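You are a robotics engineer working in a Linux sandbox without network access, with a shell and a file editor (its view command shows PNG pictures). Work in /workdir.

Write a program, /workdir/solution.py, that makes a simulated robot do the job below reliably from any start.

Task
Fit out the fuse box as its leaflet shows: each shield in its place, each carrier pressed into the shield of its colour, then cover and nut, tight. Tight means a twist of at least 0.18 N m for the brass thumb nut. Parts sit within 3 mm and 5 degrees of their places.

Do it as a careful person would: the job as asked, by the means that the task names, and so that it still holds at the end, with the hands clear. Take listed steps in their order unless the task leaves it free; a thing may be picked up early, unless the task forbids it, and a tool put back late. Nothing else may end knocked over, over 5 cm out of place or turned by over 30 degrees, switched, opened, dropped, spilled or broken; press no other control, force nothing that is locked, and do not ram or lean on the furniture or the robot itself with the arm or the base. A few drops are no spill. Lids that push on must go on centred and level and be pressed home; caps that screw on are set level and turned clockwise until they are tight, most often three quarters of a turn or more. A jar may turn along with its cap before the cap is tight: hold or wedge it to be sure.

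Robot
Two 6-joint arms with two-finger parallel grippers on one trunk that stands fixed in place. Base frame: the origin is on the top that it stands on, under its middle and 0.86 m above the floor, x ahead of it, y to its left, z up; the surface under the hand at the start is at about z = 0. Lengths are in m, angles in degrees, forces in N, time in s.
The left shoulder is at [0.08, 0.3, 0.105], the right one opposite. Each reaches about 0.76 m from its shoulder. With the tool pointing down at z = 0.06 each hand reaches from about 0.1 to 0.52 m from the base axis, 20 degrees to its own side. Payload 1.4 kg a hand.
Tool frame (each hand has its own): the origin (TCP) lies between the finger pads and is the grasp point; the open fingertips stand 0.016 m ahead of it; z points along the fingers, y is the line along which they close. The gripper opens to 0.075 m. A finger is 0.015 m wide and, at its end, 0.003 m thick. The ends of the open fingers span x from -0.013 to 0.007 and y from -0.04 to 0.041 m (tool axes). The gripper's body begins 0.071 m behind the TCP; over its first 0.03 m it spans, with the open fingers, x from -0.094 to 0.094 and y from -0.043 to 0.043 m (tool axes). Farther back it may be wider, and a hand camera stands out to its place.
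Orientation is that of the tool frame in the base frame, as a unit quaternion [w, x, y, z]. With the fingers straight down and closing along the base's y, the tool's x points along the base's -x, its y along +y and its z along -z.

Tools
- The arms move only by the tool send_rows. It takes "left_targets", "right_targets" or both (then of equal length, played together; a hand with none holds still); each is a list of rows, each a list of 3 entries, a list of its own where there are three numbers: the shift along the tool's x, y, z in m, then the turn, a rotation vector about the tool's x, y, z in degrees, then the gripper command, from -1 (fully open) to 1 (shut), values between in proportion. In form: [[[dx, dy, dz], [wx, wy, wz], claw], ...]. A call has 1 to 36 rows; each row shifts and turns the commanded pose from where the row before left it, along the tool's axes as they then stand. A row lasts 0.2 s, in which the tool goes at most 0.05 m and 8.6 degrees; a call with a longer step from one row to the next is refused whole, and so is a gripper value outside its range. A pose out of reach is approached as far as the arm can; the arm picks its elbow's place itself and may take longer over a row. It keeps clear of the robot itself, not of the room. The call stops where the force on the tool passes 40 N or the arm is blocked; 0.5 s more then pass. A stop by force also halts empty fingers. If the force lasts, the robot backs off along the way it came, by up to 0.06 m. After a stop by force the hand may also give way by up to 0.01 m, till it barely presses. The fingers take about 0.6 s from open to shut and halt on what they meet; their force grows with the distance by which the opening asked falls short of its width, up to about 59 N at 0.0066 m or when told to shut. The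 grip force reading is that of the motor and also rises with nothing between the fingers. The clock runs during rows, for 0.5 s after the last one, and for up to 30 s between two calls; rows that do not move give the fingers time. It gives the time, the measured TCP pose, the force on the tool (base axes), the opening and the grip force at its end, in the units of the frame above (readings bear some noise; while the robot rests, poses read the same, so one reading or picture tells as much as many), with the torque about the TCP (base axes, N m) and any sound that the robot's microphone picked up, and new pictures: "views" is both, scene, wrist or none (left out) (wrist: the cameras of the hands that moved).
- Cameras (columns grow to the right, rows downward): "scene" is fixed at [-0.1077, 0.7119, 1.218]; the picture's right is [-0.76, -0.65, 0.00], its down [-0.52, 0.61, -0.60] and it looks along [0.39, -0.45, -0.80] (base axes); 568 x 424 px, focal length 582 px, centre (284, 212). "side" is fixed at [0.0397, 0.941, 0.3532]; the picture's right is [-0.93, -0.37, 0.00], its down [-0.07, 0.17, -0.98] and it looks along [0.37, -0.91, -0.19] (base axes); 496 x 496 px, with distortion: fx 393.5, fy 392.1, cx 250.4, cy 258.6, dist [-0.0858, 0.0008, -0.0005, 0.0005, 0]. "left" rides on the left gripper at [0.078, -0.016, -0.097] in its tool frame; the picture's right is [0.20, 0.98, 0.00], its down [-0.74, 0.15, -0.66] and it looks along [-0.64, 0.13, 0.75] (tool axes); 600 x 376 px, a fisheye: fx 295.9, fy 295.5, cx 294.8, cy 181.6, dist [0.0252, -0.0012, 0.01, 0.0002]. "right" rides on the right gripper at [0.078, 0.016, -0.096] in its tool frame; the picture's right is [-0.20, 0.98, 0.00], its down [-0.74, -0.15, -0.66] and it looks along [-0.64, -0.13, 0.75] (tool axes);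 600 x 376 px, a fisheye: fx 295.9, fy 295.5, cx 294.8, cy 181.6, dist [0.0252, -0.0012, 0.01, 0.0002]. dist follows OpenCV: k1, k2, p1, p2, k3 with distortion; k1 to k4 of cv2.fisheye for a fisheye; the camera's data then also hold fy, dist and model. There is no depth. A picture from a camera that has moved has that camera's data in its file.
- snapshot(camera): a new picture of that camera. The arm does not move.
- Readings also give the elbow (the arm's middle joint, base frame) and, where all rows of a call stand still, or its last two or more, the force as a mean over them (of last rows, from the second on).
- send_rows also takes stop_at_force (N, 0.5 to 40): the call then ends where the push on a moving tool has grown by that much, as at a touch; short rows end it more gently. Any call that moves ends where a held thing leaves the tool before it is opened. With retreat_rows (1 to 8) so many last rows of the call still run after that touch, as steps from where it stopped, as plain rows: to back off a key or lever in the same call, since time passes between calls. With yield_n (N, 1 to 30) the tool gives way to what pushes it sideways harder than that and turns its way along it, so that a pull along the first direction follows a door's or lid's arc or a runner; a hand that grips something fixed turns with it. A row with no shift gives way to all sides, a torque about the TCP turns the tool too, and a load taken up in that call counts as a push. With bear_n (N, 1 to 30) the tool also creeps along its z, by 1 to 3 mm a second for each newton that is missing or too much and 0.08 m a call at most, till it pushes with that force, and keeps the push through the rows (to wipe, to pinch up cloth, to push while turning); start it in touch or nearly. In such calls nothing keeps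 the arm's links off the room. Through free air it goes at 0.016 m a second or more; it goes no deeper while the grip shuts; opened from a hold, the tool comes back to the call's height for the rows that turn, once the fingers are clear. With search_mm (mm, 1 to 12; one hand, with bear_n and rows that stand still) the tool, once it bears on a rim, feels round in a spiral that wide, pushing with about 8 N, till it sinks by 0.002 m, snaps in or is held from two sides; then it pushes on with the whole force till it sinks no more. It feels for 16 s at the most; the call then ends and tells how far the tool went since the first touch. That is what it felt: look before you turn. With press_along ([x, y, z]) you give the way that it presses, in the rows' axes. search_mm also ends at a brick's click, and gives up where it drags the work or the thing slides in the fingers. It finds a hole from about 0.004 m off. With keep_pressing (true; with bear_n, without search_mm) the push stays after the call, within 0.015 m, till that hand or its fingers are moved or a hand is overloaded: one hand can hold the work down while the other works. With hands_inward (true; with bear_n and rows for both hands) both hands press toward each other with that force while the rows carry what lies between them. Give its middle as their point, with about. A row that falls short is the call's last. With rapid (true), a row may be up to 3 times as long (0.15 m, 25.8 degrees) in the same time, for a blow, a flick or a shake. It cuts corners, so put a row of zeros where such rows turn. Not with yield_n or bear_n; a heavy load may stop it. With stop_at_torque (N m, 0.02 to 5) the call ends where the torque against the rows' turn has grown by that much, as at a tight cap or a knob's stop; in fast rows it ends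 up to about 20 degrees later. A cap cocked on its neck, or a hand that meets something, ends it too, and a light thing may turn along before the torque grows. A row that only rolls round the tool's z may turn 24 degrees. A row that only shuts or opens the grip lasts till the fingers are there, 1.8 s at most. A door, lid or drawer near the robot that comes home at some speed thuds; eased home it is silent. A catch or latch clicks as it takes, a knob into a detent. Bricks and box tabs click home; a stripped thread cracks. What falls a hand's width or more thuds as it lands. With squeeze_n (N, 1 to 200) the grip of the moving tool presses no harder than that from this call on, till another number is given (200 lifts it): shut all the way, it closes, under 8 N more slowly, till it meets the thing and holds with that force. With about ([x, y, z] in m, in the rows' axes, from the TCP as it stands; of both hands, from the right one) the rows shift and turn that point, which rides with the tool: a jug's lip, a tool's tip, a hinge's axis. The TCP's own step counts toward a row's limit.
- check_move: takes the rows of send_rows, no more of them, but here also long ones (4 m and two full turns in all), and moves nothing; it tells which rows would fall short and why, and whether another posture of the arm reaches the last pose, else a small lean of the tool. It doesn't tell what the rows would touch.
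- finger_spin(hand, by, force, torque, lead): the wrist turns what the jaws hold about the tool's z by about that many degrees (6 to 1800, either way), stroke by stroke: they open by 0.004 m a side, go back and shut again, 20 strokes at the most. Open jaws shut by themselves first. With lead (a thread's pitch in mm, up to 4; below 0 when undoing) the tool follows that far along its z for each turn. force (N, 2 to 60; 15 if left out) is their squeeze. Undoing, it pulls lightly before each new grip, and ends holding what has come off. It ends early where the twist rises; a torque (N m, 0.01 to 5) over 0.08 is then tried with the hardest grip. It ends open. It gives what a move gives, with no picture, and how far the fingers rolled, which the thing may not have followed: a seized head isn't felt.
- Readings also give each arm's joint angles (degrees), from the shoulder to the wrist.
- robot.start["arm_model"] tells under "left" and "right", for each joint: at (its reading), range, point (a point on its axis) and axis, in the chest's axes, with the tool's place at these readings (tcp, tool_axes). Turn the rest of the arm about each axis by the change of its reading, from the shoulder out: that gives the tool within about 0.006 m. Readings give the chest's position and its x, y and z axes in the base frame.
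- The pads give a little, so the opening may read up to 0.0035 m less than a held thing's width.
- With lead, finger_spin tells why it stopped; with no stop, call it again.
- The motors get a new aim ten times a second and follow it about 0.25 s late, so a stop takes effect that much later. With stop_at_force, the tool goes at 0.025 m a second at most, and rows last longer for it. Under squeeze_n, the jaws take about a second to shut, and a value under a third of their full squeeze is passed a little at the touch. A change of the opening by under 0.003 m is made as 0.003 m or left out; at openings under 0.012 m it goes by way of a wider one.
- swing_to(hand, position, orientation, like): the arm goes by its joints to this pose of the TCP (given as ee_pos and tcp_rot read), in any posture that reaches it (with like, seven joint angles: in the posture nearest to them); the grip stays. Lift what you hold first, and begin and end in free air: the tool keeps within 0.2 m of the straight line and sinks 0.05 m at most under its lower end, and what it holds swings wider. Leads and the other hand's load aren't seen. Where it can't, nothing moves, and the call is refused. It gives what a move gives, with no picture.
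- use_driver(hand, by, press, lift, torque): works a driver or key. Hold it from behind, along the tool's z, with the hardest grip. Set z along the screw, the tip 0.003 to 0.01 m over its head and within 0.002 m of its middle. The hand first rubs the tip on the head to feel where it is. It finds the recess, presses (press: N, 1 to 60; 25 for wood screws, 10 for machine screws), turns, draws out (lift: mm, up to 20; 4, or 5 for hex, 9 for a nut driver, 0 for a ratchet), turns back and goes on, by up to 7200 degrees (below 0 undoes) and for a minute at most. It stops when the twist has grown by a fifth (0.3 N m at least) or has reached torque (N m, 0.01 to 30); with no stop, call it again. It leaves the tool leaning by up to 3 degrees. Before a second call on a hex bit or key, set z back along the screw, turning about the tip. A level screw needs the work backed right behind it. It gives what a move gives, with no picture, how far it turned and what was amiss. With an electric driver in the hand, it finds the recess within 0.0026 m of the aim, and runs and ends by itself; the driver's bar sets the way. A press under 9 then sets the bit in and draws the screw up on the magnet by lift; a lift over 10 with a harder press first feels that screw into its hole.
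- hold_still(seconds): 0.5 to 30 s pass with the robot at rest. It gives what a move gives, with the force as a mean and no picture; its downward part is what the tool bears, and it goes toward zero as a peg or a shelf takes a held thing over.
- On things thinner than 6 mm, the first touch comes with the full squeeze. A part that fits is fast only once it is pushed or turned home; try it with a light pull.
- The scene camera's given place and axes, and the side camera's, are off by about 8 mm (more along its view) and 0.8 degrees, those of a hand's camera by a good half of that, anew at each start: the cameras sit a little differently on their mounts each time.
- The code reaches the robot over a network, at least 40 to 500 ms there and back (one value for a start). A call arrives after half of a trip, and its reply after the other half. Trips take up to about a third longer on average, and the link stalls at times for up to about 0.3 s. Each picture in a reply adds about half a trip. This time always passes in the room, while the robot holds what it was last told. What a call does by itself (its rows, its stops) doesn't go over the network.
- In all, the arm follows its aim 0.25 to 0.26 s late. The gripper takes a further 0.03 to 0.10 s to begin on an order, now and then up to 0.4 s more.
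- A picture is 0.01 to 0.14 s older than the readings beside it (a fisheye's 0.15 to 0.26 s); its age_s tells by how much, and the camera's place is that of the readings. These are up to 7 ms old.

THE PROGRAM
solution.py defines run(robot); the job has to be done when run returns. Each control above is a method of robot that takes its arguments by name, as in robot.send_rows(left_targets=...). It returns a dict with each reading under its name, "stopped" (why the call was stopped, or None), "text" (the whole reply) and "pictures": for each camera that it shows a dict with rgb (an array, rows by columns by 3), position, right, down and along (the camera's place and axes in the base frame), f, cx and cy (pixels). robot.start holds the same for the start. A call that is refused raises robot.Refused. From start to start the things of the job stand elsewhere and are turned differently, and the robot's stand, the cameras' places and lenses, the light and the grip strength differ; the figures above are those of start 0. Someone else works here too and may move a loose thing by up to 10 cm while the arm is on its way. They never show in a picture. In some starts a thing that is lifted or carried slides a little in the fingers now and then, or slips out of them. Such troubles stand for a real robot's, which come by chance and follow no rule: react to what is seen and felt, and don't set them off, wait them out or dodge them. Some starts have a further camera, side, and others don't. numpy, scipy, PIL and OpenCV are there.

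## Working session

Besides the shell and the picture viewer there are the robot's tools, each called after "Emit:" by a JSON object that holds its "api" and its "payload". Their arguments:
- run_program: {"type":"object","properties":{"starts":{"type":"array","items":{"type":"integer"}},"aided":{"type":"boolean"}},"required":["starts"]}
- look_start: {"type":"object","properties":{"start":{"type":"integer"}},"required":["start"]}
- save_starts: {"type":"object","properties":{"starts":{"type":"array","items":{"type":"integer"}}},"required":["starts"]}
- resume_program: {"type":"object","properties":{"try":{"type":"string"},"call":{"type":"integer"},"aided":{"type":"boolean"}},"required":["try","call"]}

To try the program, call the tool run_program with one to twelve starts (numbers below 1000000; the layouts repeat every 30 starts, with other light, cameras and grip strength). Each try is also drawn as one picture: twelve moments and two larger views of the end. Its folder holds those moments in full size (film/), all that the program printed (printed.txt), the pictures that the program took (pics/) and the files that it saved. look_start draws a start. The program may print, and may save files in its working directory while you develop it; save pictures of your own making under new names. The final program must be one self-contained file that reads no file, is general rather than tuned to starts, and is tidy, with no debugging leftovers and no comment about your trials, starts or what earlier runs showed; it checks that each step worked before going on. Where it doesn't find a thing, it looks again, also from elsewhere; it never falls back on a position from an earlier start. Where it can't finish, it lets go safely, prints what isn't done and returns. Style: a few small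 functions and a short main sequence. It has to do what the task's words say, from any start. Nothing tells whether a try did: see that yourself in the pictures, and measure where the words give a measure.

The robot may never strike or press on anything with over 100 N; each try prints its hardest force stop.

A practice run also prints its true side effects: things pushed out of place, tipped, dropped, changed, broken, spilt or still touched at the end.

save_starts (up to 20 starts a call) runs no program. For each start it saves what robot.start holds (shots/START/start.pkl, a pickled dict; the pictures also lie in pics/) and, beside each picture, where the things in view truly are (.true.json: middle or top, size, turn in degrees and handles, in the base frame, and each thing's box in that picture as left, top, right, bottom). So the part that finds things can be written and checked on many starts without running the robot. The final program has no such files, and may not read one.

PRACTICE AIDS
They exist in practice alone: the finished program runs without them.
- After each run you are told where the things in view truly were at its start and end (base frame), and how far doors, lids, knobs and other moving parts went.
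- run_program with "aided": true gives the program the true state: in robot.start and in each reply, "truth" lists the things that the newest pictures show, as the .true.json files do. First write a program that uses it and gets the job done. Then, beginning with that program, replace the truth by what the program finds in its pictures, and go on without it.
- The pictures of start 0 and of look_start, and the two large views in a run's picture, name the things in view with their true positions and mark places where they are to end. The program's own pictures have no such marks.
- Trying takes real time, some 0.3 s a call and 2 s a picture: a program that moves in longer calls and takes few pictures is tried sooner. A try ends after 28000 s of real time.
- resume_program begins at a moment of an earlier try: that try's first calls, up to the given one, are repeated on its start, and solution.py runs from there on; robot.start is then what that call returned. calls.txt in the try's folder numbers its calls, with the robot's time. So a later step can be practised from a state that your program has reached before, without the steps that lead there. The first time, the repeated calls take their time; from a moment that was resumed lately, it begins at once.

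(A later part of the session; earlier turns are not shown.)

```bash
cd /workdir/dev; cat src/c_view.py
```

```text
# ---------------------------------------------------------------- measuring in a picture

GAMMA = 2
Fit = namedtuple("Fit", "pose score count firmness")


def contrast(change, sign):
    """How strong an edge is, from the change of the three colours across it."""
    return np.where(sign == 0, np.sqrt((change ** 2).mean(-1)), np.maximum(0, sign * change.mean(-1)))


def sample(picture, spots, method=cv2.INTER_LINEAR, border=cv2.BORDER_REPLICATE):
    return cv2.remap(picture, spots.astype(np.float32), None, method, borderMode=border)


def behind(boxes, points, eye, skin):
    """Which points lie behind one of the boxes, each shrunk by skin, as seen from the eye."""
    ray = (eye - points)[:, None] + 1e-9
    a = (boxes[:, 0] + skin - points[:, None]) / ray
    b = (boxes[:, 1] - skin - points[:, None]) / ray
    enter, leave = np.minimum(a, b).max(-1), np.maximum(a, b).min(-1)
    return ((leave > enter) & (leave > 0) & (enter < 1)).any(1)


class View:
    """A fisheye picture and the pose of its camera."""

    def __init__(self, picture, pose):
        self.light = cv2.GaussianBlur(np.float32(picture["rgb"] / 255) ** GAMMA, (0, 0), 0.6)
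        self.rgb = 255 * self.light ** (1 / GAMMA)
        self.focal = np.array([picture["f"], picture["fy"]])
        self.centre = np.array([picture["cx"], picture["cy"]])
        self.lens = picture["dist"]
        self.pose = pose
        self.free = np.zeros(self.rgb.shape[:2], np.uint8)
        self.free[4:-4, 4:-4] = 1
        self.blockers = []

    def project(self, pose, points):
        local = apply(inv(self.pose) @ pose, points)
        off_axis = np.hypot(local[..., 0], local[..., 1]) + 1e-9
        angle = np.minimum(np.arctan2(off_axis, local[..., 2]), 1.4)
        radius = angle * np.polyval([*self.lens[::-1], 1], angle ** 2)
        return local[..., :2] * (radius / off_axis)[..., None] * self.focal + self.centre

    def mask_fingers(self):
        for pose, points in self.fingers:
            hull = cv2.convexHull(self.project(pose, points).astype(np.int32))
            cv2.fillConvexPoly(self.free, hull, 0)
            cv2.polylines(self.free, [hull], True, 0, 7)

    def in_sight(self, pose, points):
        seen = sample(self.free, self.project(pose, points)[None], cv2.INTER_NEAREST)[0] > 0
        for shape, place in self.blockers:
            local = inv(place)
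            seen &= ~behind(shape.boxes, apply(local @ pose, points), (local @ self.pose)[:3, 3], -1.2)
        return seen

    def outline(self, shape, pose):
        """The edge points in sight: their rows, pixels, normals and the pixels' change with the pose."""
        eye = (inv(pose) @ self.pose)[:3, 3]
        points = shape.edges[:, :3]
        edges = shape.edges[self.in_sight(pose, points) & ~behind(shape.boxes, points, eye, 0.4)]
        points = edges[:, :3]
        pixels = self.project(pose, points)
        slope = np.stack([self.project(pose, points + 0.01 * axis) - pixels for axis in np.eye(3)], 1) / 0.01
        normals = np.einsum("nk,nkj->nj", edges[:, 3:6], slope) @ [[0, -1], [1, 0]]
        normals /= norm(normals, axis=1)[:, None] + 1e-9
        push = np.einsum("nkj,nj->nk", slope, normals)
        across = (push * edges[:, 6:9]).sum(1)
        side = np.where(across < 0, -1, 1)[:, None]
        normals, push = normals * side, push * side
        rounding = edges[:, 11] * np.maximum(0, np.sqrt(2) * abs(across) - norm(push, axis=1))
        change = np.hstack([push, np.radians(np.cross(points, push))])
        crisp = (edges[:, 11] == 0) | (rounding > 0)        # a rounded edge shows only as a silhouette
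        return edges[crisp], (pixels - normals * rounding[:, None])[crisp], normals[crisp], change[crisp]

    def nearest_edges(self, pixels, normals, signs, reach):
        """How far along each normal the likeliest edge lies, and its contrast."""
        steps = np.arange(-reach - 1, reach + 1.01, 0.5)
        light = sample(self.light, pixels[:, None] + steps[:, None] * normals[:, None], cv2.INTER_CUBIC)
        colours = light * 255 / GAMMA * (abs(light.mean(1, keepdims=True)) + 0.002) ** (1 / GAMMA - 1)
        strength = contrast(colours[:, 2:] - colours[:, :-2], signs[:, None])
        before, here, after, steps = strength[:, :-2], strength[:, 1:-1], strength[:, 2:], steps[2:-2]
        merit = here * ((here >= before) & (here > after)) * np.exp(-0.85 * (steps / reach) ** 2)
        best = np.arange(len(pixels)), merit.argmax(1)
        bend = np.minimum(before[best] - 2 * here[best] + after[best], -1e-6)
        nudge = np.clip(0.25 * (before[best] - after[best]) / bend, -0.25, 0.25)
        return steps[best[1]] + nudge, here[best] * (merit[best] > 0)

    def sweep(self, shape, pose, span, yaws):
        """The best of the poses that shift the shape by up to span pixels and turn it by one of the yaws."""
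        smooth = cv2.GaussianBlur(self.rgb, (0, 0), 0.8)
        slopes = np.dstack([cv2.Sobel(smooth, -1, 1, 0), cv2.Sobel(smooth, -1, 0, 1)]) * self.free[..., None] / 8
        steps = np.arange(-span, span + 0.1, 1.5)
        moves = np.stack(np.meshgrid(steps, steps), -1).reshape(-1, 2)
        best, best_merit = pose, 0
        for turned in (pose @ turn(z=yaw) for yaw in yaws):
            edges, pixels, normals, _ = (part[::len(part) // 160 + 1] for part in self.outline(shape, turned))
            if len(edges) < 12:
                continue
            found = sample(slopes.astype(np.float32), pixels[:, None] + moves, cv2.INTER_NEAREST)
            nx, ny = normals.astype(np.float32).T[..., None, None]
            across, along = found[..., :3] * nx + found[..., 3:] * ny, found[..., :3] * ny - found[..., 3:] * nx
            strength = np.maximum(0, contrast(across, edges[:, 9:10]) - np.sqrt((along ** 2).mean(-1)))
            merit = edges[:, 10] @ (strength / (strength + 8)) / edges[:, 10].sum()
            if merit.max() > best_merit:
                middle = edges[:, :3].mean(0)
                sideways = turned[:3, :3].T @ self.pose[:3, :2]
                slope = self.project(turned, middle + sideways.T) - self.project(turned, middle)
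                best = turned @ shift(*sideways @ np.linalg.solve(slope.T, moves[merit.argmax()]))
                best_merit = merit.max()
        return best

    def fit(self, shape, guess, doubt, span=0, yaws=(0,)):
        """Fits the shape's edges; doubt tells how far the pose may lie from the guess on its six axes."""
        pose = self.sweep(shape, guess, span, yaws) if span else guess
        prior = np.diag(1 / np.square(doubt))
        for reach in (5, 4, 3, 3, 2, 2, 2):
            edges, pixels, normals, change = self.outline(shape, pose)
            if len(edges) < 12:
                return Fit(guess, 0, 0, None)
            gaps, strength = self.nearest_edges(pixels, normals, edges[:, 9], reach)
            trust = weights = edges[:, 10] * strength ** 2 / (strength ** 2 + 36)
            back = between(pose, guess)
            for _ in range(4):
                firmness = change.T @ (change * weights[:, None])
                step = np.linalg.solve(firmness + prior, change.T @ (weights * gaps) + prior @ back)
                weights = trust / (1 + ((gaps - change @ step) / (0.35 * reach)) ** 2) ** 2
            pose = pose @ twist(step)
        return Fit(pose, weights.sum() / edges[:, 10].sum(), len(edges), firmness)

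    def candidates(self, shape, floor):
        """Poses on that floor where the picture, seen as from above, is like the shape's sketch."""
        cell = 3 if shape.large else 1.4
        steps = np.arange(-200, 200, cell)
        x, y = np.meshgrid(*(self.pose[:2, 3] + 160 * self.pose[:2, 2])[:, None] + steps)
        pixels = self.project(np.eye(4), np.dstack([x, y, np.full_like(x, floor + shape.size[2])]))
        seen = np.float32(sample(self.free, pixels, cv2.INTER_NEAREST))
        grey = sample(self.rgb @ np.float32(shape.mix) / 3, pixels) * seen
        half = int((norm(shape.size[:2]) + 8) / cell)
        grid = np.dstack(np.meshgrid(*[cell * np.arange(-half, half + 1)] * 2, [0]))
        likeness = []
        for yaw in shape.yaws:
            sketch, area = np.float32(shape.sketch(*apply(turn(z=-yaw), grid)[..., :2].transpose(2, 0, 1)))
            sketch = cv2.GaussianBlur(sketch, (0, 0), 0.7) * area
            pairs = (seen, area), (grey, area), (grey ** 2, area), (seen, sketch), (seen, sketch ** 2), (grey, sketch)
            count, total, squares, drawn, drawn_squares, product = (
                cv2.filter2D(a, -1, b, borderType=cv2.BORDER_CONSTANT) for a, b in pairs)
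            count = np.maximum(count, 1)
            spread = (squares - total ** 2 / count + 9 * count) * (drawn_squares - drawn ** 2 / count)
            match = (product - total * drawn / count) / np.sqrt(np.maximum(spread, 1))
            likeness.append((abs(match) if shape is CARRIER else match) * np.minimum(1, count / area.sum() + 0.2))
        best, yaws = np.max(likeness, 0), np.array(shape.yaws)[np.argmax(likeness, 0)]
        peaks = np.argwhere((best == cv2.dilate(best, np.ones((15, 15)))) & (best > 0.5))
        peaks = sorted(map(tuple, peaks), key=lambda peak: -best[peak])[:12 if shape in (SHIELD, CARRIER) else 4]
        return [flat(x[peak], y[peak], floor, yaws[peak]) for peak in peaks]

    def colour(self, shape, pose):
        """The colour of a shield or carrier, from its top or, as that may glare, from the side that shows."""
        dx, dy, top = shape.size
        eye = (inv(pose) @ self.pose)[:3, 3]
        spread = np.linspace(-0.7, 0.7, 9)
        faces = [[(x * dx, y * dy, top) for x in (-0.6, 0.6) for y in spread],
                 [(np.sign(eye[0]) * dx, y * dy, top - 5) for y in spread] if abs(eye[0]) > abs(eye[1]) else
                 [(x * dx, np.sign(eye[1]) * dy, top - 5) for x in spread]]
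        for points, palest in zip(map(np.array, faces), (0.62, 0.42)):
            colours = sample(self.rgb, self.project(pose, points)[None])[0][self.in_sight(pose, points)]
            red, green, blue = np.median(colours, 0) if len(colours) else (1, 1, 1)
            if min(red, green, blue) < palest * max(red, green, blue):
                return "blue" if blue > red else "red" if green - blue < 0.35 * (red - blue) else "yellow"
        return "white"
```

```bash
cd /workdir/dev; cat src/d_arm.py src/e_survey.py
```

```text
# ---------------------------------------------------------------- the arms

def camera_pose(picture):
    axes = np.transpose([picture["right"], picture["down"], picture["along"]])
    return shift(*1000 * np.array(picture["position"])) @ turn(*Rotation.from_matrix(axes).as_rotvec(degrees=True))


class Arm:
    """One arm. Its methods take and give true poses, which the calibration relates to the read ones."""

    def __init__(self, robot, side):
        self.robot, self.side = robot, side
        model, chest = robot.start["arm_model"][side], np.array(robot.start["chest position"])
        self.joints = [k for k, (low, high) in enumerate(model["range"]) if low < high]
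        self.zero, self.limits, self.axes, points = (np.array(model[key])[self.joints]
                                                     for key in ("at", "range", "axis", "point"))
        self.limits += (1.5, -1.5)
        self.limits[2, 0] = 20
        self.axes /= norm(self.axes, axis=1)[:, None]
        self.points = 1000 * (points + chest)
        axes = Rotation.from_matrix(np.transpose(model["tool_axes"])).as_rotvec(degrees=True)
        self.zero_pose = shift(*1000 * (model["tcp"] + chest)) @ turn(*axes)
        self.error = np.zeros(11)       # six joint offsets, sag of shoulder and elbow, turn of the camera
        self.note(robot.start)
        self.command, self.opening = self.read, OPEN
        self.mount = inv(self.read) @ camera_pose(robot.start["pictures"][side])
        self.goal = self.pose()
        self.wait_at(370 if side == "left" else -250)
        self.load = self.grasp = self.source = None     # the thing held, its pose in the tool's frame, where it stood

    def note(self, reply):
        position, (w, x, y, z) = reply[self.side + "_ee_pos"], reply[self.side + "_tcp_rot"]
        self.read = shift(*1000 * np.array(position)) @ turn(*Rotation.from_quat([x, y, z, w]).as_rotvec(degrees=True))
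        self.angles = self.solve(self.read, np.array(reply[self.side + "_joint angles"])[self.joints])
        self.width = 1000 * reply[self.side + "_grip_width"]
        self.force = np.array(reply[self.side + "_contact_force"])
        return reply

    def chain(self, angles):
        """The tool's pose at these joint angles, and each joint's axis and place."""
        pose, axes, points = np.eye(4), [], []
        for axis, point, angle in zip(self.axes, self.points, angles - self.zero):
            axes.append(pose[:3, :3] @ axis)
            points.append(apply(pose, point))
            pose = pose @ shift(*point) @ turn(*axis * angle) @ shift(*-point)
        return pose @ self.zero_pose, np.array(axes), np.array(points)

    def solve(self, goal, angles):
        """The joint angles for a pose, whatever their limits; nan where it is too far away."""
        for _ in range(30):
            pose, axes, points = self.chain(angles)
            gap = (between(pose, goal).reshape(2, 3) @ pose[:3, :3].T).ravel()
            if norm(gap) < 0.01:
                return angles
            change = np.hstack([np.radians(np.cross(axes, pose[:3, 3] - points)), axes]).T
            step = np.linalg.solve(change.T @ change + 1e-3 * np.eye(6), change.T @ gap)
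            angles = angles + step * min(1, 20 / abs(step).max())
        return np.full(6, np.nan)

    def allows(self, angles):
        return bool(np.all((self.limits[:, 0] < angles) & (angles < self.limits[:, 1])))

    def offsets(self, angles):
        points = self.chain(angles)[2]
        levers = norm(points[3, :2] - points[1:3, :2], axis=1) / 400
        return self.error[:6] + np.r_[0, self.error[6:8] * levers, 0, 0, 0]

    def pose(self, angles=None):
        """The tool's true pose."""
        angles = self.angles if angles is None else angles
        return self.chain(angles + self.offsets(angles))[0]

    def aim(self, goal):
        """The joint readings that put the tool truly at the goal."""
        angles = self.solve(goal, self.zero)
        return angles if np.isnan(angles[0]) else angles - self.offsets(angles - self.error[:6])

    def reaches(self, *goals):
        return all(self.allows(self.aim(goal)) for goal in goals)

    def plan(self, goals, pace):
        """The commanded pose after each row of a straight path through the goals; None if out of reach."""
        poses, angles = [self.command], self.angles
        for goal in map(self.aim, goals):
            if not self.allows(goal):
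                return None
            start = poses[-1]
            step = between(start, self.chain(goal)[0])
            count = int(max(norm(step[:3]) / pace, norm(step[3:]) / 8)) + 1
            for share in np.linspace(0, 1, count + 1)[1:]:
                poses.append(start @ twist(share * step))
                angles = self.solve(poses[-1], angles)
                if not self.allows(angles):
                    return None
            poses.append(poses[-1])
        return poses

    def rows(self, poses):
        steps = [between(a, b) for a, b in zip(poses, poses[1:])]
        rows = [[(step[:3] / 1000).tolist(), step[3:].tolist(), 1 - 2 * self.opening / OPEN] for step in steps]
        return {self.side + "_targets": rows}

    def commands(self, goals):
        return [self.command] + [self.chain(self.aim(goal))[0] for goal in goals]

    def clears(self, goals):
        """Whether the hand could pass through the goals without meeting the robot itself."""
        return self.reaches(*goals) and "fall short" not in self.robot.check_move(**self.rows(self.commands(goals)))["text"]

    def send(self, poses, **options):
        for first in range(0, len(poses) - 1, 36):
            reply = self.note(self.robot.send_rows(**self.rows(poses[first:first + 37]), **options))
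            reply["stopped"] = reply["stopped"] or ("out of reach" if "out of reach" in reply["text"] else None)
            if reply["stopped"]:
                note('STOPPED', self.side, reply["stopped"][:100], self.width, self.force)  # DEV
                break
        self.command = self.read if reply["stopped"] or "bear_n" in options else poses[-1]
        if self.load and self.width < GRIPS[self.load.shape].width - 4:
            lost, self.load = self.load, None
            lost.pose = self.pose() @ self.grasp
            raise Amiss(f"the {lost} is no longer in the {self.side} hand", lost)
        return reply

    def renew_command(self):
        """Rows count from the commanded pose, which is known only roughly after a touch; this sets it anew."""
        x, y, z, w = Rotation.from_matrix(self.command[:3, :3]).as_quat()
        position = (self.command[:3, 3] / 1000).tolist()
        with suppress(self.robot.Refused):
            self.note(self.robot.swing_to(hand=self.side, position=position, orientation=[w, x, y, z]))
        self.goal = self.pose()

    def follow(self, goals, **options):
        """One row to each of the goals."""
        self.goal = goals[-1]
        return self.send(self.commands(goals), **options)

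    def steer(self, goal):
        """Goes on to a nearby goal, and makes up for some of what the joints' friction left of the last one."""
        step = 0.6 * between(self.pose(), self.goal) + between(self.goal, goal)
        shares = np.linspace(0, 1, int(norm(step) / 7) + 2)
        self.send([self.command @ twist(share * step) for share in shares])
        self.goal = goal
        note('      gap', (goal - self.pose())[:3, 3])  # DEV

    def slide(self, *offsets, **options):
        """One row to each of the offsets, which count from the commanded pose along the table's axes."""
        return self.send([self.command] + [shift(*offset) @ self.command for offset in offsets], **options)

    def press(self, force, rows=4, **options):
        return self.slide(*np.zeros((rows, 3)), bear_n=force, press_along=(-self.pose()[2, :3]).tolist(), **options)

    def grip(self, opening, **options):
        self.opening = opening
        return self.send([self.command] * 3, **options)

    def rise(self, height):
        self.slide(*[(0, 0, up) for up in height * np.array([0.12, 0.3, 0.6, 1])])
        self.renew_command()

    def raised(self, pose, lean, height):
        """The pose lifted till all that hangs below is at that height, and leant outward to spare the wrist."""
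        points = FINGER[:4] if self.load is None else apply(self.grasp, self.load.shape.corners())
        middle = apply(pose, points).mean(0)
        out = middle - self.points[0]
        axis = np.array([out[1], -out[0], 0]) / norm(out[:2])
        pose = shift(*middle) @ turn(*lean * axis) @ shift(*-middle) @ pose
        return shift(z=max(0, height - apply(pose, points)[:, 2].min())) @ pose

    def travel(self, goal, height=CLEAR, exact=True):
        """Goes up, across at a safe height and down to the goal, or to a leant pose there if not exact."""
        middle = shift(300, 0.5 * self.points[0, 1], height) @ pointing_down()
        for detour, lean in product(([], [middle]), range(0, 45, 4)):
            path = [self.raised(pose, lean, height) for pose in (self.pose(), *detour, goal)] + [goal] * exact
            poses = self.plan(path, 35)
            if poses is not None:
                if self.send(poses)["stopped"]:
                    raise Amiss(f"the {self.side} arm was stopped on its way")
                self.goal = path[-1]
                return
        raise Stuck(f"the {self.side} hand finds no way to {np.round(goal[:3, 3])}")

    def wait_at(self, y):
        """Sets where the hand waits while the other one works: at that y, with the arm folded up high."""
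        swing = np.degrees(np.arcsin((y - self.points[0, 1]) / 185)) * self.axes[0, 2]
        self.parking = self.chain(np.array([swing, -28, 83, 79, 90, 0]))[0]

    def park(self):
        if norm(between(self.pose(), self.parking)[:3]) > 50:
            self.travel(self.parking, exact=False)

    def camera(self, angles):
        return self.pose(angles) @ shift(z=TIP) @ turn(*self.error[8:]) @ shift(z=-TIP) @ self.mount

    def shot(self):
        return self.send([self.command] * 2, views="wrist")["pictures"][self.side], self.angles

    def look(self, shot=None):
        """A view through the hand's camera, without the gripper's own parts."""
        picture, angles = shot or self.shot()
        view = View(picture, self.camera(angles))
        view.free[-45:] = 0
        view.fingers = [(self.pose(angles), (FINGER + (0, self.width / 2, 0)) * (1, k, 1)) for k in (-1, 1)]
        if self.load is None:
            view.mask_fingers()
        return view

    def find_fingers(self, shots):
        """Corrects the camera's place on the hand from the fingers' outline in the mean of the pictures."""
        view = View({**shots[0][0], "rgb": np.mean([picture["rgb"] for picture, _ in shots], 0)}, self.mount)
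        fingers = fingers_shape(self.width)
        starts = [view.sweep(fingers, shift(*depth * self.mount[:3, 2]), 27, (0,)) for depth in (-10, -5, 0, 5, 10)]
        fits = [view.fit(fingers, start, (8, 8, 8, 0.4, 0.4, 0.4)) for start in starts]
        self.mount = inv(max(fits, key=lambda fit: fit.score).pose) @ self.mount


# ---------------------------------------------------------------- finding the things

# Where each hand first looks from: x, y, z, yaw, tilt.
LOOKOUTS = {
    "left": [(400, 220, 130, 0, 0), (300, 190, 160, 0, 0), (225, 200, 160, -10, 0), (270, 170, 135, -90, 0),
             (300, 30, 125, -90, 10), (290, 20, 130, -20, 0), (280, 280, 135, -80, 0)],
    "right": [(370, -205, 130, 0, 0), (340, -160, 125, -80, 0), (220, -160, 125, -60, 0), (175, -190, 125, 10, 0),
              (290, -190, 120, 90, 5), (300, -90, 125, 90, 15), (260, 50, 130, 85, 22), (260, 20, 130, 45, 15),
              (270, -200, 130, 10, 0)]}
ARM_DOUBT = np.array([0.7, 1.5, 1.5, 2.5, 2.5, 2.5, 1, 1, 0.3, 0.3, 0.3])
ROUGH = (12, 12, 12, 3, 3, 6)       # how far a thing may lie from its guess, before the calibration
FINE = (5, 5, 1.5, 0.5, 0.5, 5)     # and after it

Sighting = namedtuple("Sighting", "shape colour fit")


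class Thing:
    def __init__(self, shape, colour, pose):
        self.shape, self.colour, self.pose = shape, colour, pose
        self.parts = {}     # what has been fitted to it, and in which seat

    def __str__(self):
        return f"{self.colour} {self.shape.name}".strip()

    def whole(self):
        """Its shape with all its parts."""
        shape = self.shape
        for part, seat in self.parts.items():
            shape = shape.joined(part.shape, seat[:3, 3])
        return shape


def measure(view, shape, guess, doubt, span):
    """A sighting of such a thing near the guess, or None."""
    fit = view.fit(shape, guess, doubt, span, (-4, -2, 0, 2, 4))
    fit = view.fit(shape, fit.pose, doubt)
    if fit.score > 0.45 and fit.count > 0.35 * len(shape.edges):
        return Sighting(shape, view.colour(shape, fit.pose) if shape in (SHIELD, CARRIER) else "", fit)
    return None


def sightings(view, kinds, doubt):
    """The things of these shapes and floors in a view; of two that claim the same spot, the better fit stays."""
    found = [seen for shape, floor in kinds for guess in view.candidates(shape, floor)
             if (seen := measure(view, shape, guess, doubt, 18 if shape.large else 4))]
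    spots = [view.project(seen.fit.pose, np.array([0, 0, seen.shape.size[2]])) for seen in found]
    return [seen for seen, spot in zip(found, spots) if not any(
        other.fit.score > seen.fit.score and (norm(spot - at) < 12 or seen.shape.large and seen.shape is other.shape)
        for other, at in zip(found, spots))]


def gather(records):
    """Groups the sightings by thing; each record is an arm, its joint angles, the view and a sighting."""
    groups = {}
    for arm, angles, view, seen in sorted(records, key=lambda record: -record[3].fit.score):
        relative = inv(view.pose) @ seen.fit.pose
        pose = arm.camera(angles) @ relative
        near = (thing for thing in groups if thing.shape is seen.shape
                and apart(thing.pose, pose) < (70 if seen.shape.large else 30))
        thing = next(near, Thing(seen.shape, seen.colour, flat(*pose[:2, 3], seen.shape.floors[0], heading(pose))))
        groups.setdefault(thing, []).append((arm, tuple(angles), relative, seen))
    for thing, group in groups.items():
        colours = [seen.colour for *_, seen in group]
        thing.colour = max(colours, key=lambda colour: colours.count(colour) * (1 if colour == "white" else 2))
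    return groups


def calibrate(arms, groups):
    """Solves for the arms' errors and the things' places, given that all things stand upright."""
    terms = []
    for thing, group in groups.items():
        for arm, angles, relative, seen in group:
            ray = np.r_[inv(relative)[:3, 3], 0, 0, 0]
            spread = (inv(2 * seen.fit.firmness + 1e-4 * np.eye(6)) + np.outer(ray, ray) * 0.007 ** 2
                      + np.diag([1.2, 1.2, 1.2, 0.3, 0.3, 0.3]) ** 2)
            terms.append((thing, (arm, angles), relative, inv(np.linalg.cholesky(spread))))

    def misfits(unknowns):
        errors = unknowns[:22].reshape(2, 11)
        arms[0].error, arms[1].error = errors
        for thing, (x, y, yaw) in zip(groups, unknowns[22:].reshape(-1, 3)):
            thing.pose = flat(x, y, thing.shape.floors[0], yaw)
        cameras = {(arm, angles): arm.camera(np.array(angles)) for arm, angles in {term[1] for term in terms}}
        gaps = [weight @ between(thing.pose, cameras[shot] @ relative) for thing, shot, relative, weight in terms]
        return np.r_[np.ravel([gap / (1 + gap @ gap / 8) ** 0.35 for gap in gaps]), (errors / ARM_DOUBT).ravel()]

    places = np.ravel([[*thing.pose[:2, 3], heading(thing.pose)] for thing in groups])
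    misfits(least_squares(misfits, np.r_[arms[0].error, arms[1].error, places], ftol=1e-3, max_nfev=15).x)


def is_wanted(thing, others):
    """Whether the leaflet has room for one more such thing, and none of the others stands in its place."""
    count = max(1, [colour for colour, _ in WAYS].count(thing.colour))
    return sum(str(other) == str(thing) for other in others) < count and not any(
        within(*(inv(other.pose) @ thing.pose)[:2, 3], *other.shape.size[:2]) for other in others)


def survey(arms):
    """Looks the table over with both hands, calibrates them on what they see, and returns the things."""
    shots = []
    for arm in arms:
        for x, y, z, yaw, tilt in LOOKOUTS[arm.side]:
            arm.travel(shift(x, y, z) @ pointing_down(yaw, tilt), exact=False)
            shots.append((arm, arm.shot()))
        arm.find_fingers([shot for taker, shot in shots if taker is arm])
    groups = gather([(arm, shot[1], view, seen) for arm, shot in shots for view in [arm.look(shot)]
                     for seen in sightings(view, [(shape, shape.floors[0]) for shape in SHAPES], ROUGH)])
    calibrate(arms, groups)
    groups = gather([(arm, shot[1], view, seen) for arm, shot in shots for view in [arm.look(shot)] for thing in groups
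                     if norm(thing.pose[:3, 3] - view.pose[:3, 3]) < 320
                     and (seen := measure(view, thing.shape, thing.pose, ROUGH, 6))])
    evidence = {thing: sum(seen.fit.score - 0.47 for *_, seen in group) for thing, group in groups.items()}
    things = []
    for thing in sorted(groups, key=evidence.get, reverse=True):
        if evidence[thing] > 0.25 and is_wanted(thing, things):
            things.append(thing)
        else: note('dropped', thing, thing.pose[:3, 3], '%.2f' % evidence[thing])  # DEV
    calibrate(arms, {thing: groups[thing] for thing in things})
    for thing in things: note('found', thing, thing.pose[:3, 3], '%.0f %.2f' % (heading(thing.pose), evidence[thing]))  # DEV
    return things
```

```bash
cd /workdir/dev; cat src/f_steps.py
```

```text
# ---------------------------------------------------------------- taking and setting down

Grip = namedtuple("Grip", "depth width margin squeeze")
GRIPS = {SHIELD: Grip(6.5, 46, 7, 25), CARRIER: Grip(15, 44, 7, 50), COVER: Grip(22, 59, 16, 20),
         NUT: Grip(9, 25, 11, 20)}
SLIDES = [twist((x, 0, z, 0, pitch, 0)) for x, z, pitch in product((-4, 0, 4), (0, 4, 8), (-12, -6, 0, 6, 12))]
HELD = (2, 0.3, 2, 0.2, 1.5, 0.2)   # how far a held thing may lie from its guess
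NEAR = (3, 3, 1.5, 0.7, 0.7, 2)     # and one that was measured before
KNOWN = (0.5, 1, 0.5, 0.3, 0.3, 0.5)    # and one that was measured from nearly the same posture


def facing(arm, shape, pose):
    """The round nut's pose turned as suits the arm; any other thing's as it is."""
    return flat(*pose[:3, 3], {"left": -90, "right": 165}[arm.side]) if shape is NUT else pose


def holding(arm, shape, *places):
    """The tool's pose on such a thing, with the least tilt that reaches all the places; else None."""
    tilts = range(0, 26 if shape is CARRIER and arm.side == "right" else 16, 2)
    if shape is NUT and arm.side == "right":        # it lies near the shoulder, so the hand leans away from that
        tilts = range(-15, 16, 5)
    for tilt in tilts:
        grip = (shift(z=shape.size[2] - GRIPS[shape].depth) @ pointing_down(180 * (arm.side == "right"), tilt)
                @ shift(z=-TIP))
        if all(arm.reaches(shift(z=up) @ level(facing(arm, shape, place)) @ grip) for place in places for up in (0, 34)):
            return grip
    return None


def squared(grasp):
    """A thing's pose in the tool's frame once the fingers have centred and squared it."""
    pitch = np.degrees(np.arctan2(grasp[0, 2], grasp[2, 2]))
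    return shift(grasp[0, 3], 0, grasp[2, 3]) @ turn(y=pitch) @ turn(z=180 * (grasp[1, 1] < 0))


class Bench:
    """The two arms, what is known of the things, and the handling that all steps share."""

    def __init__(self, robot):
        self.arms = self.left, self.right = Arm(robot, "left"), Arm(robot, "right")
        self.things, self.spots, self.claimed = [], [], []
        self.base = None

    def look_round(self):
        self.things = survey(self.arms)
        self.spots = [thing.pose for thing in self.things if thing.shape is SHIELD]
        self.right.wait_at(np.clip(min((spot[1, 3] for spot in self.spots), default=0) - 200, -320, -250))
        self.base = self.claim(BASE)

    def claim(self, shape, colour=""):
        """Such a thing that no step has had yet, the one nearest to the left shoulder."""
        free = [thing for thing in self.things
                if (thing.shape, thing.colour) == (shape, colour) and thing not in self.claimed]
        if not free:
            free = [Thing(shape, colour, shift(280, 200 if shape in (BASE, COVER) else -150))]
            self.find(free[0])
            self.things += free
        self.claimed.append(min(free, key=lambda thing: apart(thing.pose, shift(*self.left.points[0]))))
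        return self.claimed[-1]

    def find(self, thing):
        """Looks for a thing from over its last place, then from all the lookouts, then from beside them."""
        if self.base and thing in self.base.parts:
            thing = self.base
        outlooks = [(arm, shift(x + 30 * k, y, z + 15 * k) @ pointing_down(yaw - 20 * k, tilt)) for k in (0, 1)
                    for arm, (x, y, z, yaw, tilt) in sorted(
                        ((arm, lookout) for arm in self.arms for lookout in LOOKOUTS[arm.side]),
                        key=lambda pair: apart(shift(*pair[1][:2]), thing.pose))]
        arm = self.left if thing.pose[1, 3] > -50 else self.right
        above = flat(*thing.pose[:2, 3], 135, -50 if arm is self.left else 10) @ pointing_down()
        shapes = (SHIELD, CARRIER) if thing.shape in (SHIELD, CARRIER) else [thing.whole()]
        kinds = [(shape, floor) for shape in shapes for floor in shape.floors]
        for arm, pose in [(arm, above)] + outlooks:
            try:
                self.go(arm, pose, exact=False)
            except Stuck:
                continue
            found = [seen.fit.pose for seen in sightings(self.look(arm), kinds, FINE) if self.could_be(thing, seen)]
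            note('find', thing, arm.side, [p[:3, 3] for p in found])  # DEV
            if found:
                thing.pose = level(min(found, key=lambda pose: apart(pose, thing.pose)))
                for part, seat in thing.parts.items():
                    part.pose = thing.pose @ seat
                return
        raise Stuck(f"the {thing} is nowhere to be seen")

    def could_be(self, thing, seen):
        return (seen.shape.name, seen.colour) == (thing.shape.name, thing.colour) and seen.fit.score > 0.5 and not any(
            other is not thing and other.shape is thing.shape and apart(other.pose, seen.fit.pose) < 15
            for other in self.things)

    def go(self, arm, pose, exact=True):
        """Parks the other arm, and takes this one to the pose."""
        for other in self.arms:
            if other is not arm:
                other.park()
        arm.travel(pose, exact=exact)

    def around(self, thing):
        return [(other.shape, other.pose) for other in self.things
                if other is not thing and other not in thing.parts and apart(other.pose, thing.pose) < 170]

    def refit(self, view, thing, doubt, span=0, least=0.4):
        """Measures a thing anew where it is expected to stand."""
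        view.blockers = self.around(thing)
        guess = level(thing.pose) if slant(thing.pose) < 4 else thing.pose
        fit = view.fit(thing.whole(), guess, doubt, span, (-2, 0, 2))
        note('   ', thing, '%.2f' % fit.score, fit.count, between(thing.pose, fit.pose))  # DEV
        show(view, thing.whole(), fit.pose)  # DEV
        if fit.score < least:
            raise Amiss(f"the {thing} is not where it should be", thing)
        thing.pose = fit.pose

    def look(self, arm):
        """A view through the hand's camera; it also tells how a held thing lies in the fingers now."""
        view, thing = arm.look(), arm.load
        if thing:
            thing.pose = arm.pose() @ squared(arm.grasp)
            view.blockers = self.around(thing)
            fits = [view.fit(thing.shape, thing.pose, HELD, 8)]
            fits += [view.fit(thing.shape, arm.pose() @ slide @ squared(arm.grasp), HELD) for slide in SLIDES]
            fit = max(fits, key=lambda fit: fit.score + 0.05 * (fit is fits[0]))
            note('    held', thing, '%.2f' % fit.score, 'SLID' * (fit is not fits[0]), between(thing.pose, fit.pose))  # DEV
            show(view, thing.shape, fit.pose)  # DEV
            thing.pose, arm.grasp = fit.pose, inv(arm.pose()) @ fit.pose
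            view.blockers = [(thing.shape, thing.pose)]
            view.mask_fingers()
        return view

    def take(self, arm, thing, place):
        """Grips the thing in a way that also reaches the place."""
        grip, (depth, width, margin, squeeze) = holding(arm, thing.shape, thing.pose, place), GRIPS[thing.shape]
        if grip is None:
            raise Stuck(f"the {thing} is out of reach")
        note('take', thing, arm.side, 'tilt %.0f' % np.degrees(np.arcsin(abs(grip[0, 2]))), thing.pose[:3, 3])  # DEV
        thing.pose, arm.opening = facing(arm, thing.shape, thing.pose), width + margin
        self.go(arm, shift(z=depth + 18) @ level(thing.pose) @ grip)
        for span, heights in (12, (depth + 12, depth + 7)), (5, (depth + 3, depth / 2, 0)):
            self.refit(self.look(arm), thing, FINE, span)
            for height in heights:
                arm.steer(shift(z=height) @ level(thing.pose) @ grip)
        arm.grip(0, squeeze_n=squeeze)
        note('   width %.1f' % arm.width)  # DEV
        if abs(arm.width - width) > 3.5:
            arm.grip(width + margin)
            raise Amiss(f"the fingers did not close well on the {thing}", thing)
        arm.load, arm.grasp, arm.source = thing, inv(arm.pose()) @ thing.pose, level(thing.pose)

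    def line_up(self, arm, anchor, seat, rim, doubt=NEAR):
        """Brings the held thing straight over its seat on the anchor, to just above the rim that it has to pass."""
        arm.rise(30)
        self.go(arm, level(anchor.pose) @ seat @ shift(z=rim + 18) @ inv(arm.grasp))
        for span, least, heights in (12, 0.42, (13, 8)), (5, 0.3, (4.5, 2)):
            self.refit(self.look(arm), anchor, doubt, span, least)
            note('   rel', between(anchor.pose @ seat, arm.load.pose), true_rel(arm.load, anchor, seat))  # DEV
            for height in heights:
                self.lower(arm, anchor.pose @ seat, rim + height)

    def lower(self, arm, place, height):
        arm.steer(place @ shift(z=height) @ inv(arm.grasp))

    def height(self, arm, place):
        note('   down', between(place, arm.pose() @ arm.grasp), arm.force, sounds())  # DEV
        return between(place, arm.pose() @ arm.grasp)[2]

    def check_sunk(self, arm, place, height):
        """Raises Amiss unless the held thing has come down to that height over its place."""
        if self.height(arm, place) > height:
            raise Amiss(f"the {arm.load} is caught on an edge")

    def let_go(self, arm):
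        thing, arm.load = arm.load, None
        thing.pose = arm.pose() @ arm.grasp
        arm.grip(GRIPS[thing.shape].width + GRIPS[thing.shape].margin)
        arm.rise(25)

    def set_down(self, arm, place):
        """Sets the held thing on a bare place."""
        arm.rise(30)
        self.go(arm, shift(z=18) @ place @ inv(arm.grasp))
        self.look(arm)
        for height in (10, 4):
            self.lower(arm, place, height)
        arm.press(2)
        self.let_go(arm)

    def plug(self, arm, shield):
        """Puts the held carrier's blades into the shield."""
        self.line_up(arm, shield, np.eye(4), 12)
        self.lower(arm, shield.pose, 3)
        self.check_sunk(arm, shield.pose, 7)

    def pass_on(self, thing):
        """The right hand leaves the thing within the left one's reach: a carrier in the last way, else in the tray."""
        arm = self.right
        if thing.shape is CARRIER:
            shield, seat = max(self.base.parts.items(), key=lambda pair: pair[1][0, 3])
            if not arm.load:
                self.take(arm, thing, shield.pose)
            self.plug(arm, shield)
            rest = -2 if thing.colour == shield.colour else SEATED      # only its own colour meets the clip
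            self.lower(arm, shield.pose, rest + 2)
            self.let_go(arm)
            shield.pose = self.base.pose @ seat     # back to the left hand's measure of it
            thing.pose = shield.pose @ shift(z=rest)
            return
        spots = [facing(arm, thing.shape, spot) for spot in self.spots
                 if all(apart(spot, other.pose) > 45 for other in self.things)
                 and all(holding(hand, thing.shape, spot) is not None for hand in self.arms)]
        if not spots:
            raise Stuck(f"there is no free spot to hand the {thing} over")
        spot = min(spots, key=lambda spot: spot[0, 3])
        if not arm.load:
            self.take(arm, thing, spot)
        self.set_down(arm, spot)

    def fetch(self, thing, place):
        """Gets the thing into the left hand."""
        if not self.left.load:
            crowded = thing.pose[1, 3] < self.right.parking[1, 3] + 175
            if self.right.load or crowded or holding(self.left, thing.shape, thing.pose, place) is None:
                self.pass_on(thing)
            self.take(self.left, thing, place)

    def persist(self, step, *things):
        """Runs a step till it works, and looks again for whatever goes missing in it."""
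        lost, troubles = None, []
        while len(troubles) < 8 and max(map(troubles.count, troubles), default=0) < 4:
            try:
                if lost:
                    self.find(lost)
                    lost = None
                return step(self, *things)
            except Amiss as trouble:
                print(f"Trying again: {trouble}.")
                note('AMISS', trouble)  # DEV
                lost = trouble.lost or lost
                troubles.append(str(trouble))
        raise Stuck(f"the {things[0]} would not go into its place")

    def withdraw(self):
        for arm in self.arms:
            try:
                if arm.load:
                    self.set_down(arm, arm.source)
                arm.park()
            except (Amiss, Stuck, arm.robot.Refused) as trouble:
                print(f"While withdrawing: {trouble}.")
```

```bash
cd /workdir/dev; cat src/g_job.py; cat harness.py
```

```text
# ---------------------------------------------------------------- the steps of the leaflet

def is_at(thing, place, height):
    return apart(thing.pose, place) < 4.5 and between(place, thing.pose)[2] < height


def check_seated(bench, thing, seat, most):
    """Looks whether a thing that was just let go sits level in its seat on the base."""
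    view = bench.look(bench.left)
    bench.refit(view, thing, (3, 3, 3, 3, 3, 3), 8, 0.3)
    bench.refit(view, bench.base, KNOWN, 0, 0.25)
    offset = inv(bench.base.pose @ seat) @ thing.pose
    note('PLACED', thing, between(np.eye(4), offset), true_rel(thing, bench.base, seat))  # DEV
    if slant(offset) > 3.5 or not is_at(thing, bench.base.pose @ seat, most):
        raise Amiss(f"the {thing} does not sit in its place")
    bench.base.parts[thing] = seat


def fit_shield(bench, shield, x):
    arm, base = bench.left, bench.base
    bench.fetch(shield, base.pose @ shift(x=x))
    bench.line_up(arm, base, shift(x=x + 0.8), 4)
    for attempt, aside in enumerate((0.8, 2.8, -1.2, 0.8)):         # if it rests on a rib, it is tried to either side
        place = base.pose @ shift(x=x + aside)
        if attempt:
            arm.rise(9)
            bench.lower(arm, place, 6)
        bench.lower(arm, place, 0)
        arm.press(3)
        if bench.height(arm, place) < 0.7:
            break
    bench.check_sunk(arm, place, 2.8)
    bench.let_go(arm)
    check_seated(bench, shield, shift(x=x), 3)


def fit_carrier(bench, carrier, shield):
    arm = bench.left
    bench.fetch(carrier, shield.pose)
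    if not is_at(carrier, shield.pose, 4):          # one that is in its clip would lift the base if pulled
        bench.plug(arm, shield)
    push = [(0, 0, -down) for down in np.arange(2, 36, 1.5)]
    snapped = any("snap" in str(arm.slide(*push, stop_at_force=force).get("heard")) for force in (27, 32))
    note('   pushed', between(shield.pose, arm.pose() @ arm.grasp), arm.force, snapped)  # DEV
    bench.let_go(arm)
    carrier.pose = shield.pose @ shift(z=SEATED)
    if not snapped:
        bench.refit(bench.look(arm), carrier, (1, 1, 4, 1, 1, 1), 10, 0.3)
        if not is_at(carrier, shield.pose, SEATED + 3):
            raise Amiss(f"the {carrier} is not home")
    note('PLACED', carrier, between(shield.pose, carrier.pose))  # DEV
    bench.base.parts[carrier] = bench.base.parts[shield] @ shift(z=SEATED)


def fit_cover(bench, cover):
    arm, base, seat = bench.left, bench.base, np.eye(4)
    if not arm.load:                                # the cover will hide most of the base, so that is measured first
        arm.opening = OPEN
        bench.go(arm, level(base.pose) @ shift(z=82) @ pointing_down())
        bench.refit(bench.look(arm), base, NEAR, 12)
    bench.fetch(cover, base.pose)
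    bench.line_up(arm, base, seat, 38, KNOWN)
    for height in (34, 28, 23, 19, 15, 12, 3):
        bench.lower(arm, base.pose, height)
        bench.check_sunk(arm, base.pose, height + 4)
    arm.press(4)
    bench.check_sunk(arm, base.pose, 2.5)
    bench.let_go(arm)
    check_seated(bench, cover, seat, 2.5)


def nut_seat(bench):
    return level(bench.base.pose) @ shift(z=COVER.size[2])


def start_nut(bench, nut):
    """Sets the nut on the stud and turns it till a light pull shows that the thread has taken it."""
    arm = bench.left
    bench.fetch(nut, nut_seat(bench))
    bench.line_up(arm, bench.base, shift(z=COVER.size[2]), 7.5)
    seat = nut_seat(bench)
    bench.lower(arm, seat, 6)
    arm.press(3)
    arm.renew_command()
    note('   set', between(seat, arm.pose() @ arm.grasp), arm.force)  # DEV
    arm.follow([seat @ flat(0, 0, 5.5, -yaw) @ inv(arm.grasp) for yaw in range(5, 41, 5)])
    before = arm.pose()[2, 3]  # DEV
    arm.slide((0, 0, 4), (0, 0, 8))
    note('   pull', arm.pose()[2, 3] - before, arm.force)  # DEV
    if arm.force[2] > -4.5:
        raise Amiss("the thread has not taken the nut")
    arm.slide((0, 0, -4), (0, 0, -7))
    arm.load, nut.pose = None, seat @ shift(z=6.5)


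def arc(bench, nut, last, step=15):
    """Poses that turn the left hand about the stud, with its fingers beside the nut, on to that yaw."""
    seat = nut_seat(bench)
    first = heading(inv(seat) @ bench.left.pose() @ pointing_down())
    tool = shift(z=max(0, between(seat, nut.pose)[2]) / 2 + 5) @ pointing_down() @ shift(z=-TIP)
    return [seat @ turn(z=yaw) @ tool for yaw in np.linspace(first, last, int(abs(first - last) / step) + 2)]


def stroke(bench, nut, first, last, torque, firm=False):
    """Gives the nut one turn of the wrist, and tells whether it resisted with that torque."""
    arm, (_, width, margin, _) = bench.left, GRIPS[NUT]
    arm.follow(arc(bench, nut, first, 20), rapid=True)
    arm.steer(arm.goal)
    bench.refit(bench.look(arm), nut, (1, 1, 3, 0.5, 0.5, 1), 0, 0.25)
    arm.grip(0, squeeze_n=200 if firm else 30)
    if abs(arm.width - width) > 3.5:
        arm.grip(width + margin)
        raise Amiss("the fingers did not close well on the nut", nut)
    reply = arm.follow(arc(bench, nut, last, 3 if firm else 15), rapid=not firm, stop_at_torque=torque)
    note('   stroke', between(nut_seat(bench), nut.pose)[:3], torque, bool(reply["stopped"]), reply["left_moment"], reply.get("heard"), true_rel(nut, bench.base, shift(z=44.5)))  # DEV
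    arm.grip(width + margin)
    if reply["stopped"]:
        arm.renew_command()
    return "torque" in (reply["stopped"] or "")


def fit_nut(bench, nut):
    """Runs the nut down with quick strokes, then tightens it with slow ones and the firmest grip."""
    arm = bench.left
    if arm.load or not is_at(nut, nut_seat(bench), 10):
        start_nut(bench, nut)
    arm.grip(GRIPS[NUT].width + GRIPS[NUT].margin)
    if apart(arm.pose(), nut_seat(bench)) > 8:
        bench.go(arm, arc(bench, nut, 0)[-1])
    first = next((yaw for yaw in (135, 105, 75) if arm.clears(arc(bench, nut, yaw + 8))), 45)
    last = next((yaw for yaw in (-45, -30, -15) if arm.clears(arc(bench, nut, yaw - 8))), 0)
    note('   strokes', first, last)  # DEV
    for _ in range(3400 // (first - last)):
        if stroke(bench, nut, first, last, 0.1) or is_at(nut, nut_seat(bench), 0.5):
            break
    for torque in (0.35, 0.32, 0.28, 0.24, 0.22):       # N m; a weak grip may slip before the higher ones
        if stroke(bench, nut, first, last, torque, firm=True) and is_at(nut, nut_seat(bench), 2.5):
            arm.rise(30)
            return
    raise Amiss("the nut is not tight")


def run(robot):
    bench = Bench(robot)
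    to_do = [f"{part} {way}" for part in ("shield", "carrier") for way in range(1, 7)] + ["cover", "nut"]
    try:
        bench.look_round()
        save_state('survey', bench)  # DEV
        shields = []
        for way, (colour, x) in enumerate(WAYS, 1):
            shields.append(bench.claim(SHIELD, colour))
            bench.persist(fit_shield, shields[-1], x)
            to_do.remove(f"shield {way}")
        save_state('shields', bench)  # DEV
        for way in (3, 2, 1, 5, 4, 6):      # no carrier on the camera's side of the next one, where that can be helped
            bench.persist(fit_carrier, bench.claim(CARRIER, WAYS[way - 1][0]), shields[way - 1])
            to_do.remove(f"carrier {way}")
        save_state('carriers', bench)  # DEV
        for name, shape, step in ("cover", COVER, fit_cover), ("nut", NUT, fit_nut):
            bench.persist(step, bench.claim(shape))
            to_do.remove(name)
            save_state(name, bench)  # DEV
    except (Amiss, Stuck, robot.Refused) as trouble:
        print(f"Stopped: {trouble}.")
    bench.withdraw()
    print("Not done: " + ", ".join(to_do) + "." if to_do else "The fuse box is fitted out.")

# practice only: records every call of the robot
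import pickle as _pickle, time as _time, traceback as _tb, io as _io, os as _os
np.set_printoptions(precision=1,suppress=True,linewidth=200)
class Recorder:
    def __init__(s,robot):
        s._r=robot;s.start=robot.start;s.Refused=robot.Refused;s.log=[('start',{},robot.start)];s.truth={}
    def __getattr__(s,name):
        f=getattr(s._r,name)
        def call(**k):
            r=f(**k);s.log.append((name,k,r));return r
        return call
    def save(s):
        out=[]
        for name,k,r in s.log:
            r=dict(r)
            if name!='start': r['pictures']={c:{a:b for a,b in p.items() if a!='rgb'} for c,p in r.get('pictures',{}).items()}
            out.append((name,k,r))
        _pickle.dump(out,open('log.pkl','wb'))
def save_state(name,obj):
    class P(_pickle.Pickler):
        def persistent_id(s,o):
            if isinstance(o,Shape): return NAMES.get(o)
            if isinstance(o,Recorder): return 'robot'
            if isinstance(o,type) and o.__name__ in globals() and globals()[o.__name__] is o and o.__module__==Shape.__module__: return 'class '+o.__name__
    P(open(name+'.state','wb')).dump(obj);note('state',name,'after call',len(REC.log)-1)
def load_state(path,robot):
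    class U(_pickle.Unpickler):
        def persistent_load(s,k):
            return robot if k=='robot' else globals()[k[6:]] if k.startswith('class ') else {n:S for S,n in NAMES.items()}[k]
    return U(open('/workdir/runs/'+path+'.state','rb')).load()
def note(*a):
    with open('notes.txt','a') as f: print('[%d]'%(len(REC.log)-1),*a,file=f)
_main=run
def run(robot):
    global REC
    REC=rec=Recorder(robot);t=_time.time()
    try: _main(rec)
    except Exception: _tb.print_exc()
    finally: rec.save();print('calls',len(rec.log),'cpu',round(_time.process_time()),'real',round(_time.time()-t))
def show(view,S,T):
    if not hasattr(view,'dev'):
        view.dev=cv2.resize((255*(view.rgb.clip(0,255)/255.)**0.7).astype(np.uint8),None,fx=2,fy=2,interpolation=cv2.INTER_CUBIC)[...,::-1].copy();view.n=len(REC.log)-1
    for u in (view.outline(S,T)[1]+0.5)*2-0.5: cv2.circle(view.dev,tuple(np.rint(u*16).astype(int)),13,(0,255,0),-1,cv2.LINE_AA,4)
    cv2.imwrite('v%03d.jpg'%view.n,view.dev)
def true_rel(thing,anchor,seat):
    for n,k,r in REC.log[::-1]:
        t=[t for t in r.get('truth',[]) if t['name'].endswith('base')]
        if t: base=flat(t[0]['centre'][0]*1000,t[0]['centre'][1]*1000,36,t[0]['yaw'])@shift(y=13.4);break
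    else: return ''
    if anchor.shape is SHIELD: seat=shift(x=min((x for _,x in WAYS),key=lambda x:apart(base@shift(x=x),anchor.pose)))
    r=[r for n,k,r in REC.log if r.get('truth')][-1]
    c=[np.r_[between(base@seat,flat(t['centre'][0]*1000,t['centre'][1]*1000,t['foot_top_z'][0]*1000,t.get('yaw',0)))[[0,1,2,5]],t['tilt']] for t in r['truth'] if t['name'].endswith(NAMES[thing.shape]) and t['name'].startswith(thing.colour)]
    return 'TRUE %s'%min(c,key=lambda v:norm(v[:2])) if c else 'TRUE unseen'
SKIP={'stopped','text','time','pictures','truth','arm_model','chest position','chest axes'}
def sounds():
    r=REC.log[-1][2]
    return [k+': '+str(v) for k,v in r.items() if k not in SKIP and not k.startswith(('left_','right_')) and 'joints allow' not in k]
```

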